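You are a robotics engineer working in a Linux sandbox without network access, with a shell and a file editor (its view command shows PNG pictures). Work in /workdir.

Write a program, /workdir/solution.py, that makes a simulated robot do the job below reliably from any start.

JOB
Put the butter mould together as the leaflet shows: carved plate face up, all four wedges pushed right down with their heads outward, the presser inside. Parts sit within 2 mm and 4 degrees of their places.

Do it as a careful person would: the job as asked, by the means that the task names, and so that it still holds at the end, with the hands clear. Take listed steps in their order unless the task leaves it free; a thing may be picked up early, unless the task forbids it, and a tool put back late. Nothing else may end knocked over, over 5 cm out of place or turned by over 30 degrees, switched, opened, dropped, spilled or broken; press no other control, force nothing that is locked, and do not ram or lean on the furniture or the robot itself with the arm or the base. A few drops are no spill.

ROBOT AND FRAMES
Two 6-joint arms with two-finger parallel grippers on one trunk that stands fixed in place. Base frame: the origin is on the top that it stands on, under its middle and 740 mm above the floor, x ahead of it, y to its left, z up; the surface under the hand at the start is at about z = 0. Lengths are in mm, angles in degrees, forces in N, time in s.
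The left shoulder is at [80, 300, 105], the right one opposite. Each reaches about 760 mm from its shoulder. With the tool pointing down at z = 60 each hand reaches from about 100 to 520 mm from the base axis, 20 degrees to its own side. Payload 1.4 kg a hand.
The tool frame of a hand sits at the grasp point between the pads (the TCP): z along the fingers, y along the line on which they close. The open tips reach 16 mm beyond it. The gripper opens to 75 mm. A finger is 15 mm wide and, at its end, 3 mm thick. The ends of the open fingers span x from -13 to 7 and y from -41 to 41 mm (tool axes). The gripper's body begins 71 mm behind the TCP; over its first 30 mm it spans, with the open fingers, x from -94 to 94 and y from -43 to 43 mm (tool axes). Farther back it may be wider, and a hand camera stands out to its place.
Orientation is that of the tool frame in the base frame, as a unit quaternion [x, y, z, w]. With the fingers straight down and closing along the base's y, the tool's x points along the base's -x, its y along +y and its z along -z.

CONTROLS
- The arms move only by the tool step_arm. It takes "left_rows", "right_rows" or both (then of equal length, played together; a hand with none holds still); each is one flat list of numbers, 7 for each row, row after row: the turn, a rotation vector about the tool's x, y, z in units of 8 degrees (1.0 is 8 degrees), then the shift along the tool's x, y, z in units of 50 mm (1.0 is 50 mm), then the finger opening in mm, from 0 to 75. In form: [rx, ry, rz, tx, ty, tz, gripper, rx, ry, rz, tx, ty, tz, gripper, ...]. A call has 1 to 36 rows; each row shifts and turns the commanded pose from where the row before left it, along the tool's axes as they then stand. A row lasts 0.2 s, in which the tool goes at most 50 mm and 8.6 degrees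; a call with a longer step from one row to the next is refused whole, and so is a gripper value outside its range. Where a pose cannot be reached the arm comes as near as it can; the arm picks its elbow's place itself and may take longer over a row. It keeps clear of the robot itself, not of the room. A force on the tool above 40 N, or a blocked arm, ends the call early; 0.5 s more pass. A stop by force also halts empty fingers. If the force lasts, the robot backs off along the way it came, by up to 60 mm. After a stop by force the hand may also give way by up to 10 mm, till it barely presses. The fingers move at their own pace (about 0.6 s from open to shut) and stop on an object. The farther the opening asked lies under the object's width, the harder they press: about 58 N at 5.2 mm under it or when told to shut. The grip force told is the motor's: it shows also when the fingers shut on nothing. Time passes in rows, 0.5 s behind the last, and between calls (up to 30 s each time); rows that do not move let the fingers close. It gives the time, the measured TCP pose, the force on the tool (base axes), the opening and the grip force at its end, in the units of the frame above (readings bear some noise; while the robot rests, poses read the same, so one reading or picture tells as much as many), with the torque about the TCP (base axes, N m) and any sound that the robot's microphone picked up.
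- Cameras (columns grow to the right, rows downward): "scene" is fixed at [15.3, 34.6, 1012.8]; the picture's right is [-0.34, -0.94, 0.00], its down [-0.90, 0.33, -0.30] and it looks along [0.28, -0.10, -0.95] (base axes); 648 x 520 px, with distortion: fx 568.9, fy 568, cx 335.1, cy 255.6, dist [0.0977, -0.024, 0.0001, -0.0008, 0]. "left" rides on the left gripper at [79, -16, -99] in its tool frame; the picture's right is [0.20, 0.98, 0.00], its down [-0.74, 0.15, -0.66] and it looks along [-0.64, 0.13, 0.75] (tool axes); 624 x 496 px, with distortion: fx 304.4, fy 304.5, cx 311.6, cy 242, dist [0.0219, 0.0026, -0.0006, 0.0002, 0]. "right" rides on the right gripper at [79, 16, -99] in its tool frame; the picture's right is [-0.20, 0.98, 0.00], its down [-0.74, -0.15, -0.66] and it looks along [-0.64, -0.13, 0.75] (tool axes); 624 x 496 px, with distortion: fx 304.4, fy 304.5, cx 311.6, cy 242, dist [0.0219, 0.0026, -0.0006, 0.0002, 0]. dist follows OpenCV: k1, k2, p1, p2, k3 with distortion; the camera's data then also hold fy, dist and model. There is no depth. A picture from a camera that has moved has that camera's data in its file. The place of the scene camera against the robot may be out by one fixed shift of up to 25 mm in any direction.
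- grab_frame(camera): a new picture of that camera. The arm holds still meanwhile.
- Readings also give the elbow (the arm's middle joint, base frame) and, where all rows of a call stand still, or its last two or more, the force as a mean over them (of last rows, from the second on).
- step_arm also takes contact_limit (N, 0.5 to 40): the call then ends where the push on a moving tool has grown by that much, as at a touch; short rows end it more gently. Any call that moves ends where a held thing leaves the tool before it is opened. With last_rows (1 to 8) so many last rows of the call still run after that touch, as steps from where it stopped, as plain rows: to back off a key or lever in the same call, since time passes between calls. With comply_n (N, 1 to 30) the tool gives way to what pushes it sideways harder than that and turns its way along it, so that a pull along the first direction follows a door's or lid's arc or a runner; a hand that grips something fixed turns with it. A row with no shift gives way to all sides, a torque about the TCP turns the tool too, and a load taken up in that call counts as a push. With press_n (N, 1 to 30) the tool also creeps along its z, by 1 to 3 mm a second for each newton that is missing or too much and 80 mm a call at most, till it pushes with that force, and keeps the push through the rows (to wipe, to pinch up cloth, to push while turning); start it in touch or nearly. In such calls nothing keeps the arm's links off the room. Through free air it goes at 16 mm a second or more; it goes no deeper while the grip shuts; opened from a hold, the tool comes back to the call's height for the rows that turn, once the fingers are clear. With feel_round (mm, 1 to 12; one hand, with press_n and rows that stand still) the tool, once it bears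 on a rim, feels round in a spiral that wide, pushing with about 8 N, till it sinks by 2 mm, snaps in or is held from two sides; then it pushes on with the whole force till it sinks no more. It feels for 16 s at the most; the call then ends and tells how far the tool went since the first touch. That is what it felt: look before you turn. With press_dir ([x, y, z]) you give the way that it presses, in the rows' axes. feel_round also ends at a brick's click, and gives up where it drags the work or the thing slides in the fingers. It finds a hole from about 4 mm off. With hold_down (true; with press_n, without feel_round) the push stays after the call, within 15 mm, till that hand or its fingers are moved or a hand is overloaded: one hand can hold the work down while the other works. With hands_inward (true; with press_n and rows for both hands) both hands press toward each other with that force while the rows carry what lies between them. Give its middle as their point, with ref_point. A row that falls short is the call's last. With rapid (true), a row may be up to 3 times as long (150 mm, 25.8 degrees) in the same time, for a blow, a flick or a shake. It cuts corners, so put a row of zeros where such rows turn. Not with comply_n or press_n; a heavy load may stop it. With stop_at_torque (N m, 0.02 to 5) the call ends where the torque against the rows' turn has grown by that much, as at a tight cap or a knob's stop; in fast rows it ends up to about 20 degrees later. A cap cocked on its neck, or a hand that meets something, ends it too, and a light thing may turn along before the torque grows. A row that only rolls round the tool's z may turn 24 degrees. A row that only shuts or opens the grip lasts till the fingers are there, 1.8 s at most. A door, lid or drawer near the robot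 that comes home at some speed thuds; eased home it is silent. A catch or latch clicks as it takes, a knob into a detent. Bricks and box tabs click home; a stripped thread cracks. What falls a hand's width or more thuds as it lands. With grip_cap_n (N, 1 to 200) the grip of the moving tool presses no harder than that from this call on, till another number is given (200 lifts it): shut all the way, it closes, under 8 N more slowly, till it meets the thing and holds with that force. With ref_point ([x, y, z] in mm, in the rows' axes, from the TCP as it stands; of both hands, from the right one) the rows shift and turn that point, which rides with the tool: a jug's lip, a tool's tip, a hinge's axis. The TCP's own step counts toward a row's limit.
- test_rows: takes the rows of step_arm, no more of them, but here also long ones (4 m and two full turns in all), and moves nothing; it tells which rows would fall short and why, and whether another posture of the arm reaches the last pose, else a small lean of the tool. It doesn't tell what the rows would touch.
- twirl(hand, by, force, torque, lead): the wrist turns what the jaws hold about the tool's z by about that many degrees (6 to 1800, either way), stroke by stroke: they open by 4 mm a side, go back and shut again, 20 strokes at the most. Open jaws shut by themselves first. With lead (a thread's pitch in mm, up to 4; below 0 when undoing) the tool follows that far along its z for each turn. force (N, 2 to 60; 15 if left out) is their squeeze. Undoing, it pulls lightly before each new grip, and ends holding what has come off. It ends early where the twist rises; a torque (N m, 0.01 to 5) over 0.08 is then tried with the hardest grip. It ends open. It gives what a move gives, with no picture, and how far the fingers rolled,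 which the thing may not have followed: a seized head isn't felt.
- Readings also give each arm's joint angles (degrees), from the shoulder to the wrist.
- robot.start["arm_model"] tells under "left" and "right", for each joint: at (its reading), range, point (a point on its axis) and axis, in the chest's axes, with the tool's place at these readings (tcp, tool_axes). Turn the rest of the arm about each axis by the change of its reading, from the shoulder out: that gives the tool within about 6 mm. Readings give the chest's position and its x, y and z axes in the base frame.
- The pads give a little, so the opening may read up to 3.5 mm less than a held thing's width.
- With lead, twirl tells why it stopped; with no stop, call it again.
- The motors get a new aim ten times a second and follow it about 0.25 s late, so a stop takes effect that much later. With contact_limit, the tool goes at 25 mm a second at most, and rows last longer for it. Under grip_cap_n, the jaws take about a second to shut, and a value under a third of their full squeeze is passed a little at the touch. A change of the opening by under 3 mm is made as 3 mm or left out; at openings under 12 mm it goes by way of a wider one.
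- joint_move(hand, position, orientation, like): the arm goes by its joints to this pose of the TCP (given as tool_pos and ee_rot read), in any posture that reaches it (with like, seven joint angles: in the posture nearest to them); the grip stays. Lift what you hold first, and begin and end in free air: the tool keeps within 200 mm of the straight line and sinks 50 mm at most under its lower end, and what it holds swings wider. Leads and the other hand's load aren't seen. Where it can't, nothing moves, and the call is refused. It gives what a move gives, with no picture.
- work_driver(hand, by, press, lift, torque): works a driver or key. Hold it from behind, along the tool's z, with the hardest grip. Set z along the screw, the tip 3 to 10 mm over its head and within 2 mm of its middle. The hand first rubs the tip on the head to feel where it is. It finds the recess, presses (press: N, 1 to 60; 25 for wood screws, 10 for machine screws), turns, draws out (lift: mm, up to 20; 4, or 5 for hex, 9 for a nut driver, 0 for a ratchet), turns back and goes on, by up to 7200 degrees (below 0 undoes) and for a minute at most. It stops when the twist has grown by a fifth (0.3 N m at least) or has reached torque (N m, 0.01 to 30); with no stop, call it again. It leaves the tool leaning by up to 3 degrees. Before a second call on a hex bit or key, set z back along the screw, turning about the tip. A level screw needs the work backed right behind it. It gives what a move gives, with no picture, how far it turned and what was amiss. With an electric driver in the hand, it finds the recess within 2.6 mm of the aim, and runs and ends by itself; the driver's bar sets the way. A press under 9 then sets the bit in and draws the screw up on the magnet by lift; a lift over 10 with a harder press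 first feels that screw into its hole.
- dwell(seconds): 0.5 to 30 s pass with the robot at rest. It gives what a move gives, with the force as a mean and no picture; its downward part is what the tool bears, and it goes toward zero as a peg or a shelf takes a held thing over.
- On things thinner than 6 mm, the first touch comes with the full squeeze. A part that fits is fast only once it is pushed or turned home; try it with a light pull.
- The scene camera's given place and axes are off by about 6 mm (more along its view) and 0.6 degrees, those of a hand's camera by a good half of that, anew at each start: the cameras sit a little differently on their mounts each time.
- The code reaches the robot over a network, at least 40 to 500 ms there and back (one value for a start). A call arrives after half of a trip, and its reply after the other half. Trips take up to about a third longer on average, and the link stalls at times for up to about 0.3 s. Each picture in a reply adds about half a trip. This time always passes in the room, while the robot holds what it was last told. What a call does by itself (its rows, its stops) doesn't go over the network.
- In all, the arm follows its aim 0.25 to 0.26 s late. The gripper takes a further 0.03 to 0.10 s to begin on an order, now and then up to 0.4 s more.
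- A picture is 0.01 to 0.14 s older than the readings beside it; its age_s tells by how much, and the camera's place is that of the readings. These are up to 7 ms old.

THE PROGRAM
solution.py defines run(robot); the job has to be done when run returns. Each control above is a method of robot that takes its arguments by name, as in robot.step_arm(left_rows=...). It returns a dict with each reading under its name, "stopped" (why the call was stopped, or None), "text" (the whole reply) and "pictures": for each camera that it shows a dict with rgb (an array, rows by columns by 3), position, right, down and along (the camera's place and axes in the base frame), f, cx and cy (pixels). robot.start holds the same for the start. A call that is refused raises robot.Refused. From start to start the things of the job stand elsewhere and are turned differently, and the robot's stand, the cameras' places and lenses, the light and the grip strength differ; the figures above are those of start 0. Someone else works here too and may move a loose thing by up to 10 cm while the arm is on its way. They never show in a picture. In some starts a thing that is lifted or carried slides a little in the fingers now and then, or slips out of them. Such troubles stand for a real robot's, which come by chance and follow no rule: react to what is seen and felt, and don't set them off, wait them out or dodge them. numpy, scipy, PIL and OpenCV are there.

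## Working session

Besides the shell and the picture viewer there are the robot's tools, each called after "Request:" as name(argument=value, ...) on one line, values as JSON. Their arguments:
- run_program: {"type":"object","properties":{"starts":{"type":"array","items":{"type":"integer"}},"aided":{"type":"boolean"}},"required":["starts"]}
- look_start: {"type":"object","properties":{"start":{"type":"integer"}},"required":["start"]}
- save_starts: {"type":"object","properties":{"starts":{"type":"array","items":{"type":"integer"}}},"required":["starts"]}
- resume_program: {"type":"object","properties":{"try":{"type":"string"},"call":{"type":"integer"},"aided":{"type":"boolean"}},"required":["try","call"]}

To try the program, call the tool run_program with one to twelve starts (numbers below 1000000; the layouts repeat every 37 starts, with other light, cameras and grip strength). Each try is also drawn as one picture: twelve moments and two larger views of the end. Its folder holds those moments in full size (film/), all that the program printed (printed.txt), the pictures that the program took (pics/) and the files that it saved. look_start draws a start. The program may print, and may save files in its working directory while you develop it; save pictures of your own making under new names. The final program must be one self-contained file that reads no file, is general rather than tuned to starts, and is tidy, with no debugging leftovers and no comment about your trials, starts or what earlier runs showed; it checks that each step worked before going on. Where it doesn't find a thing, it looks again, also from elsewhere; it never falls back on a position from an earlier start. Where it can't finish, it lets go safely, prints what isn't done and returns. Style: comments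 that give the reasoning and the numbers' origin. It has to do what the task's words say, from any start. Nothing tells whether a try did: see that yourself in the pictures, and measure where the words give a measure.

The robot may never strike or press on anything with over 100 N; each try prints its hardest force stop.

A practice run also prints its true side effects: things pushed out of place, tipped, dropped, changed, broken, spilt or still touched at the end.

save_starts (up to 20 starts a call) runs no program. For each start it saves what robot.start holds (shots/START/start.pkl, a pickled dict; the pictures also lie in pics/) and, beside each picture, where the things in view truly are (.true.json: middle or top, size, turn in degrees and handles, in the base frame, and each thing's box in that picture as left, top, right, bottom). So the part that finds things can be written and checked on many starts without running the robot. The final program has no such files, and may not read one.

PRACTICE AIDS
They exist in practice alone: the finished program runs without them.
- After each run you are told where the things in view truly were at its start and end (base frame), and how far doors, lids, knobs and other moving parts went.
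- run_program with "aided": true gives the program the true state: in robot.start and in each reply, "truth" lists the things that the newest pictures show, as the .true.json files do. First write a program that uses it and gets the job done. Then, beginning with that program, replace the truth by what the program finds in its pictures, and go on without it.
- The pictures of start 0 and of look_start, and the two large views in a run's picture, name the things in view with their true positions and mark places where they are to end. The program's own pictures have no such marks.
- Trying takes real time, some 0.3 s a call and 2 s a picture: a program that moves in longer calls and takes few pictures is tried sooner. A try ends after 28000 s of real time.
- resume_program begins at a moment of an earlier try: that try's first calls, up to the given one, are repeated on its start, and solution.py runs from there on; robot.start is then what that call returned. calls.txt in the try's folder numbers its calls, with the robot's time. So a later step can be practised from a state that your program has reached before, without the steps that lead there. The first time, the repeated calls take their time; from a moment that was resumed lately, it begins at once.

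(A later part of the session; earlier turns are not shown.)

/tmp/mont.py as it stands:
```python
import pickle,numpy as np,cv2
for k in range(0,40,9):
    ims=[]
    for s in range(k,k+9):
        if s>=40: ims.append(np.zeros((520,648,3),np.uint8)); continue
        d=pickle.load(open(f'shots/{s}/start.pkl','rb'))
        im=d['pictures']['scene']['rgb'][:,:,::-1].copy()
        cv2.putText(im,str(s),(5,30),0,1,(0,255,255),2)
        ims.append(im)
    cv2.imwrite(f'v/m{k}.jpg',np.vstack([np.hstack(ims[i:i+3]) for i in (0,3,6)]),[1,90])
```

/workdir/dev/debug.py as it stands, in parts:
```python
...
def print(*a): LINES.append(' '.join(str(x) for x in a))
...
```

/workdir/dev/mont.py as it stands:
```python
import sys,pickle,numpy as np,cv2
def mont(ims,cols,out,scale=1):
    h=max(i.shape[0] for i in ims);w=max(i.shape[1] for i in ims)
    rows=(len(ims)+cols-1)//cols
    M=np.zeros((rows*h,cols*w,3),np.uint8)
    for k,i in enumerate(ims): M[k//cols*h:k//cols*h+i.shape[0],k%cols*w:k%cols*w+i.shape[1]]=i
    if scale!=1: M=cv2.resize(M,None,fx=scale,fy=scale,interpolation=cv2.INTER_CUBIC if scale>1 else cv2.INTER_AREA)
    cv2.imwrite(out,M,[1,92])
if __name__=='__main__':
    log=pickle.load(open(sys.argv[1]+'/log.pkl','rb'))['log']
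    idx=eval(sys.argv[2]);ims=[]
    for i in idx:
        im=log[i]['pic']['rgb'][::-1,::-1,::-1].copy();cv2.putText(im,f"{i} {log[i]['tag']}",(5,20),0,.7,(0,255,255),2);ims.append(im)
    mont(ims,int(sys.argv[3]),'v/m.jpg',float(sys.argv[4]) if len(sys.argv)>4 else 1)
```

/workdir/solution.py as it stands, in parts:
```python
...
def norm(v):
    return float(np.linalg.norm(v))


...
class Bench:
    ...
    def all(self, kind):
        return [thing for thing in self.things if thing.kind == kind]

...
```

```bash
cd /workdir; python3 - <<'EOF'
import numpy as np
R={3058:((310,-30,34),[(330,-61,46,-146),(289,0,46,34)],[(245,-73,54,34),(373,14,54,34)],[(211,-53,57,-146),(252,-114,57,-146),(368,54,57,34),(409,-7,57,33)],(310,-30,69,34)),
3061:((269,-55,-156),[(254,-22,46,-156),(284,-88,46,24)],[(339,-23,54,24),(198,-87,54,24)],[(197,-127,57,-156),(167,-61,57,-156),(340,18,57,25),(370,-49,57,24)],(269,-55,69,-156)),
3064:((468,22,-89),[(431,21,46,91),(505,23,46,91)],[(469,-56,54,-89),(467,99,54,-89)],[(507,-72,57,-89),(433,-74,57,-89),(504,118,57,91),(430,116,57,91)],(469,23,69,-89)),
3067:((290,-20,-31),[(309,10,46,149),(271,-52,46,149)],[(356,-61,54,-32),(224,20,54,149)],[(190,-3,57,149),(352,-101,57,-32),(390,-38,57,-31),(228,59,57,149)],(289,-21,69,149)),
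3070:((259,147,24),[(274,113,46,-155),(243,180,46,-156)],[(188,114,54,-156),(329,179,54,-155)],[(330,219,57,25),(360,153,57,25),(157,141,57,-156),(187,73,57,-155)],(259,147,69,24)),
3073:((294,173,78),[(258,181,46,78),(330,166,46,-102)],[(310,250,54,-102),(279,97,54,-102)],[(278,274,57,78),(349,259,57,78),(239,88,57,-102),(311,73,57,-102)],(294,175,69,-102)),
3076:((247,363,-98),[(283,358,46,-98),(211,368,46,-98)],[(236,285,54,-98),(258,440,54,-98)],[(198,273,57,-98),(271,264,57,-98),(224,462,57,82),(296,452,57,82)],(248,362,69,82)),
3079:((415,50,-114),[(449,36,46,-114),(382,65,46,66)],[(447,121,54,-114),(384,-21,54,-114)],[(410,-51,57,-114),(343,-22,57,-114),(488,122,57,66),(420,152,57,66)],(415,50,69,-114)),
3082:((282,167,-4),[(284,204,46,176),(279,131,46,176)],[(204,173,54,176),(359,162,54,176)],[(184,138,57,176),(379,197,57,-4),(189,211,57,176),(374,124,57,-4)],(281,168,69,176)),
3085:((362,-19,-22),[(347,-53,46,158),(375,15,46,157)],[(290,11,54,158),(432,-49,54,-23)],[(259,-17,57,158),(288,52,57,157),(435,-89,57,-23),(463,-22,57,-22)],(361,-19,69,-23)),
3088:((305,200,-27),[(289,167,46,153),(321,233,46,-27)],[(235,235,54,-27),(375,166,54,153)],[(373,125,57,-27),(406,191,57,-26),(204,210,57,154),(237,276,57,153)],(306,201,69,153)),
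3091:((361,124,-1),[(362,160,46,179),(360,87,46,179)],[(438,121,54,-1),(283,125,54,179)],[(457,158,57,-1),(455,84,57,-1),(267,163,57,179),(265,89,57,179)],(361,125,69,179))}
for s,(b,S,E,W,P) in R.items():
    a=np.radians(b[2]);M=np.array([[np.cos(a),np.sin(a)],[-np.sin(a),np.cos(a)]])
    loc=lambda p:M@(np.array(p[:2])-b[:2])
    err=lambda L,t:max(np.linalg.norm(np.abs(loc(p))-t) for p in L)
    heads=all(np.cos(np.radians(w[3]-b[2]))*np.sign(loc(w)[0])>0.99 for w in W)
    ang=max(abs((p[3]-b[2]+90)%180-90) for p in S+E+W+[P])
    print(s,'side %.1f end %.1f wedge %.1f presser %.1f'%(err(S,(0,36.5)),err(E,(77.3,0)),err(W,(95,36.5)),err([P],(0,0))),'heads out',heads,'deg',ang)
EOF
cmp solution.py runs/043_start3091/solution.py && echo same; cat runs/043_*/printed.txt; grep -n -i "print(\|open(\|truth\|pickle\|trial\|start [0-9]\|debug\|^import\|^from" solution.py; cut -d' ' -f4- runs/043_*/calls.txt | sort | uniq -c; head -30 solution.py
python3 - <<'EOF'
import cv2,glob,sys,numpy as np
sys.path.insert(0,'/workdir/dev')
from mont import mont
ims=[]
for d in sorted(glob.glob('/workdir/runs/043_*')):
    fs=sorted(glob.glob(d+'/pics/*.png'),key=lambda f:int(f.split('/')[-1].split('_')[0]))
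    n=len(fs)
    for f in [fs[int(n*0.30)],fs[int(n*0.36)],fs[-3],fs[-1]]:
        im=cv2.resize(cv2.imread(f),(250,199)); cv2.putText(im,d[-4:]+' '+f.split('/')[-1][:5],(3,190),0,.55,(0,255,255),2); ims.append(im)
mont(ims,8,'/workdir/v/m.jpg')
EOF
```

```text
3058 side 0.8 end 1.3 wedge 0.7 presser 0.0 heads out True deg 1
3061 side 0.4 end 0.8 wedge 1.4 presser 0.0 heads out True deg 1
3064 side 0.6 end 0.8 wedge 1.2 presser 1.4 heads out True deg 0
3067 side 1.3 end 1.2 wedge 1.4 presser 1.4 heads out True deg 1
3070 side 1.2 end 1.6 wedge 2.0 presser 0.0 heads out True deg 1
3073 side 0.7 end 1.4 wedge 1.2 presser 2.0 heads out True deg 0
3076 side 0.2 end 1.5 wedge 1.1 presser 1.4 heads out True deg 0
3079 side 1.1 end 0.7 wedge 1.0 presser 0.0 heads out True deg 0
3082 side 0.8 end 1.1 wedge 1.2 presser 1.4 heads out True deg 0
3085 side 1.3 end 2.0 wedge 1.6 presser 1.0 heads out True deg 1
3088 side 0.7 end 1.6 wedge 1.6 presser 1.4 heads out True deg 1
3091 side 0.6 end 1.7 wedge 1.9 presser 1.0 heads out True deg 0
same
1:import itertools
3:import cv2
4:import numpy as np
5:from scipy.spatial import ConvexHull, cKDTree
6:from scipy.spatial.transform import Rotation
2507:        print(f"Not done, because {trouble}. Not in place:", ", ".join(seats[0].kind for seats in job.undone()))
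   2032 grab_frame
   3582 step_arm
import itertools

import cv2
import numpy as np
from scipy.spatial import ConvexHull, cKDTree
from scipy.spatial.transform import Rotation

# ---------------------------------------------------------------------------
# Poses: 4 x 4 matrices; lengths in mm, angles in degrees
# ---------------------------------------------------------------------------


def shift(x=0.0, y=0.0, z=0.0):
    T = np.eye(4)
    T[:3, 3] = x, y, z
    return T


def turn(axis, angle):
    """A turn about the x, y or z axis (axis 0, 1 or 2)."""
    c, s = np.cos(np.radians(angle)), np.sin(np.radians(angle))
    i, j = (axis + 1) % 3, (axis + 2) % 3
    T = np.eye(4)
    T[i, i], T[i, j], T[j, i], T[j, j] = c, -s, s, c
    return T


def rx(angle):
    return turn(0, angle)
```

View /workdir/v/m.jpg

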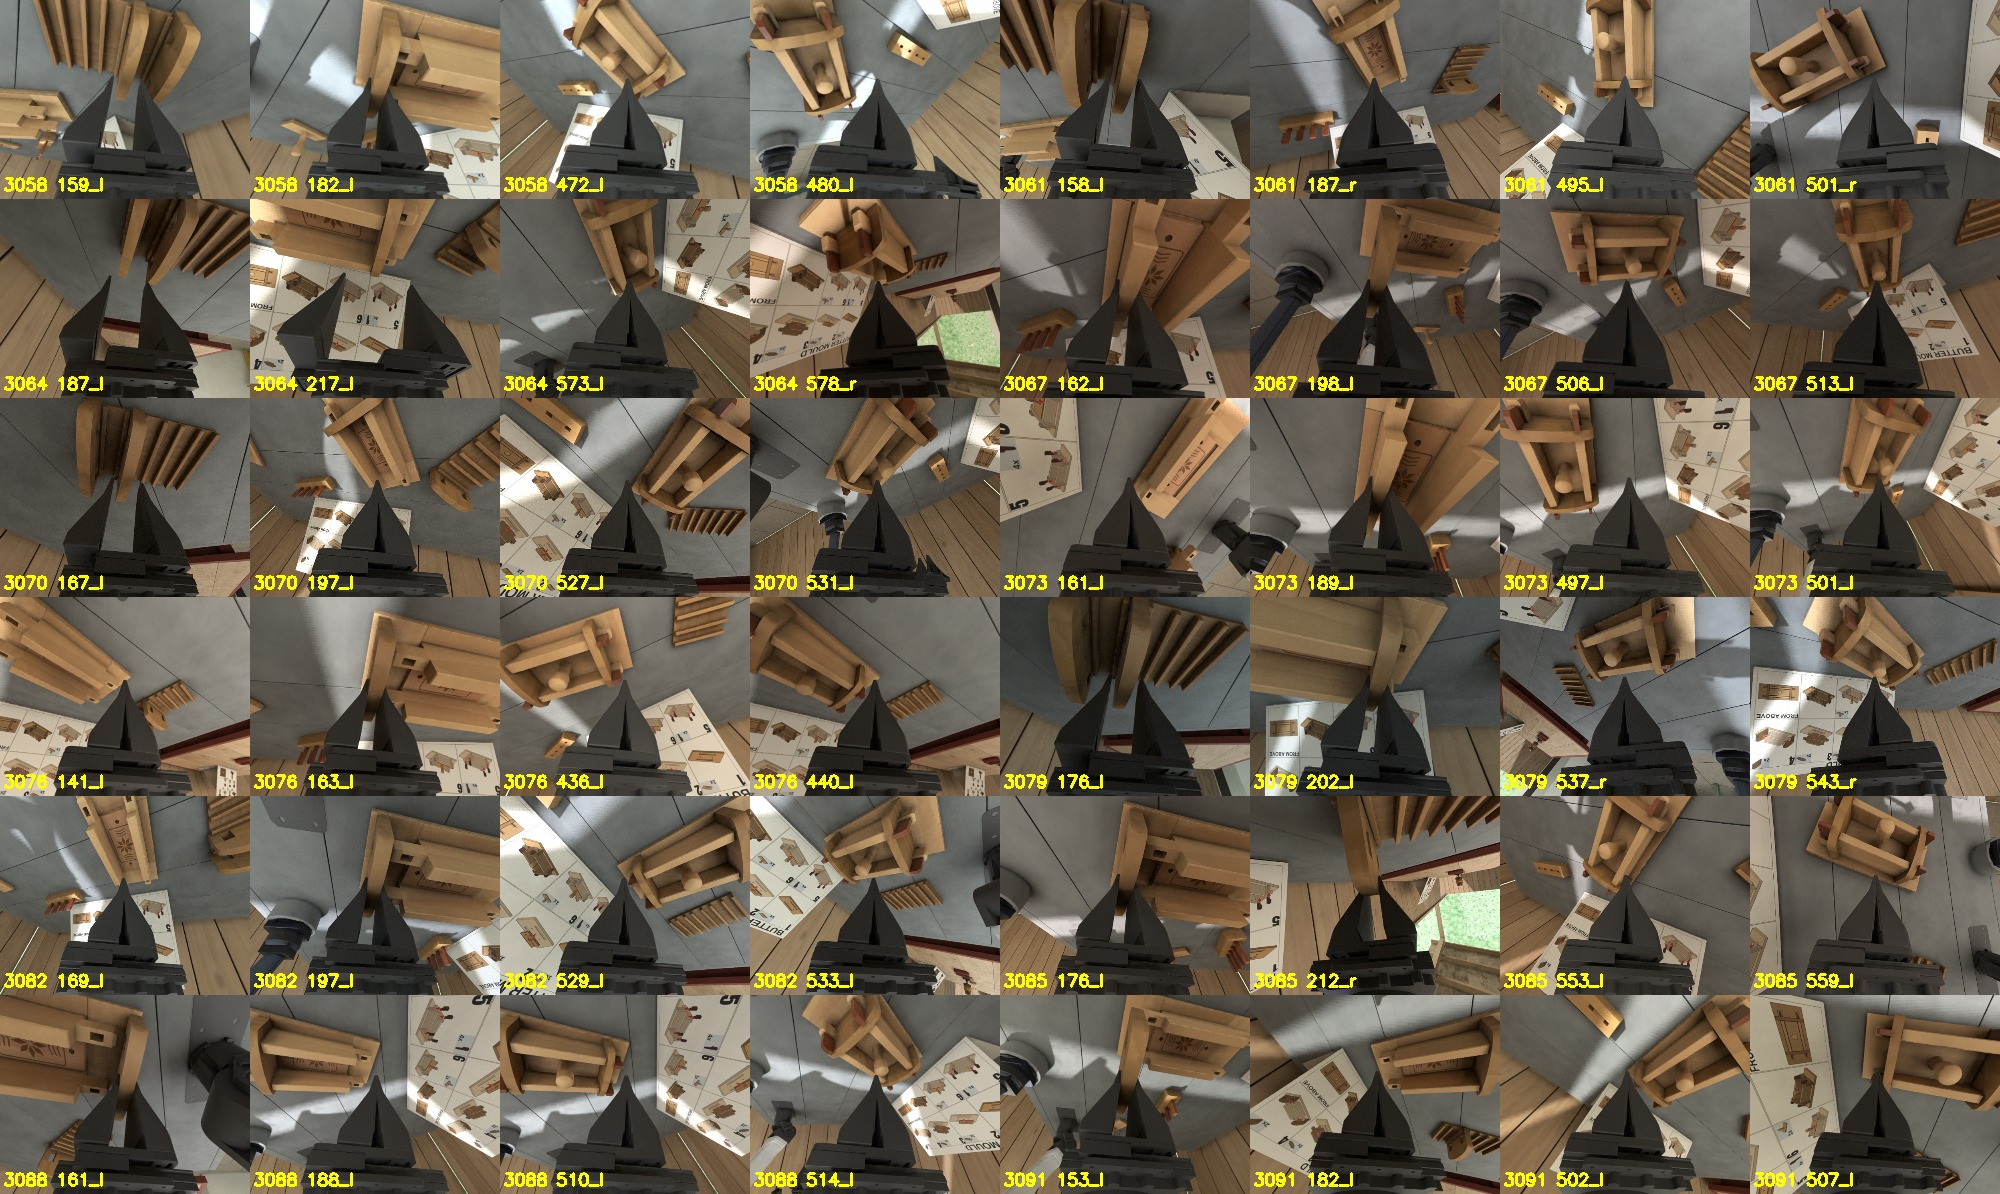

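```bash
cd /workdir; python3 - <<'EOF'
import cv2,glob,sys
sys.path.insert(0,'/workdir/dev')
from mont import mont
ims=[]
for s in (3058,3064,3079):
    fs=sorted(glob.glob(f'/workdir/runs/043_start{s}/pics/*.png'),key=lambda f:int(f.split('/')[-1].split('_')[0]))
    for k in (0.19,0.22,0.25,0.27,0.5):
        f=fs[int(len(fs)*k)]
        im=cv2.resize(cv2.imread(f),(250,199)); cv2.putText(im,f'{s} '+f.split('/')[-1][:5],(3,190),0,.55,(0,255,255),2); ims.append(im)
mont(ims,5,'/workdir/v/m.jpg')
EOF
```

```text
(no output)
```

View /workdir/v/m.jpg

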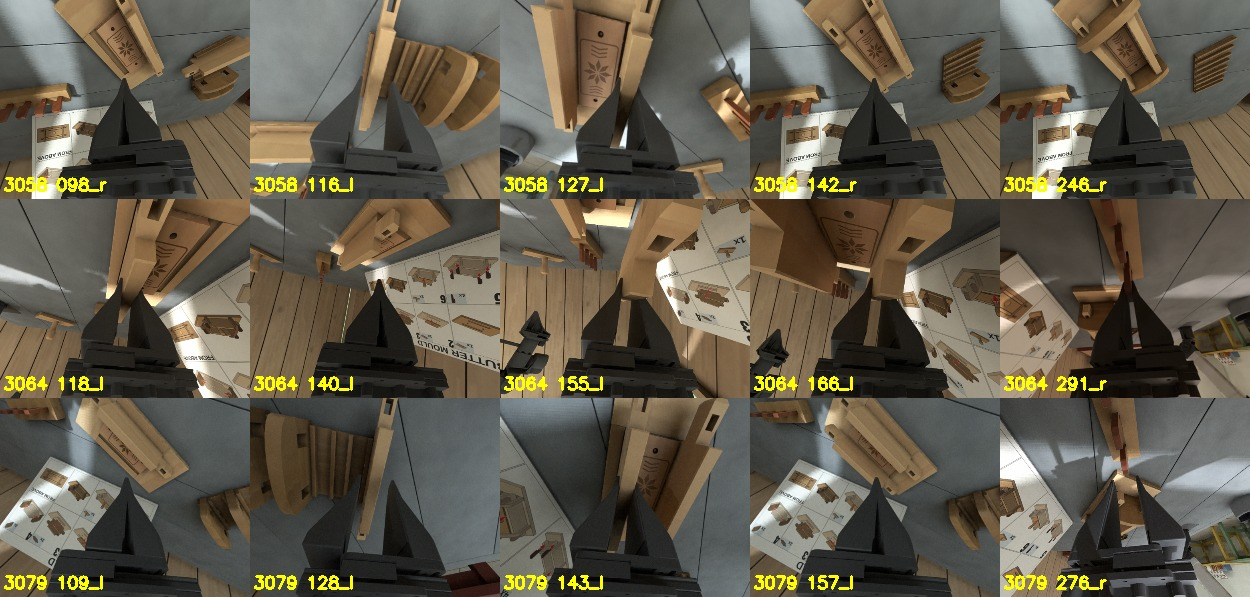

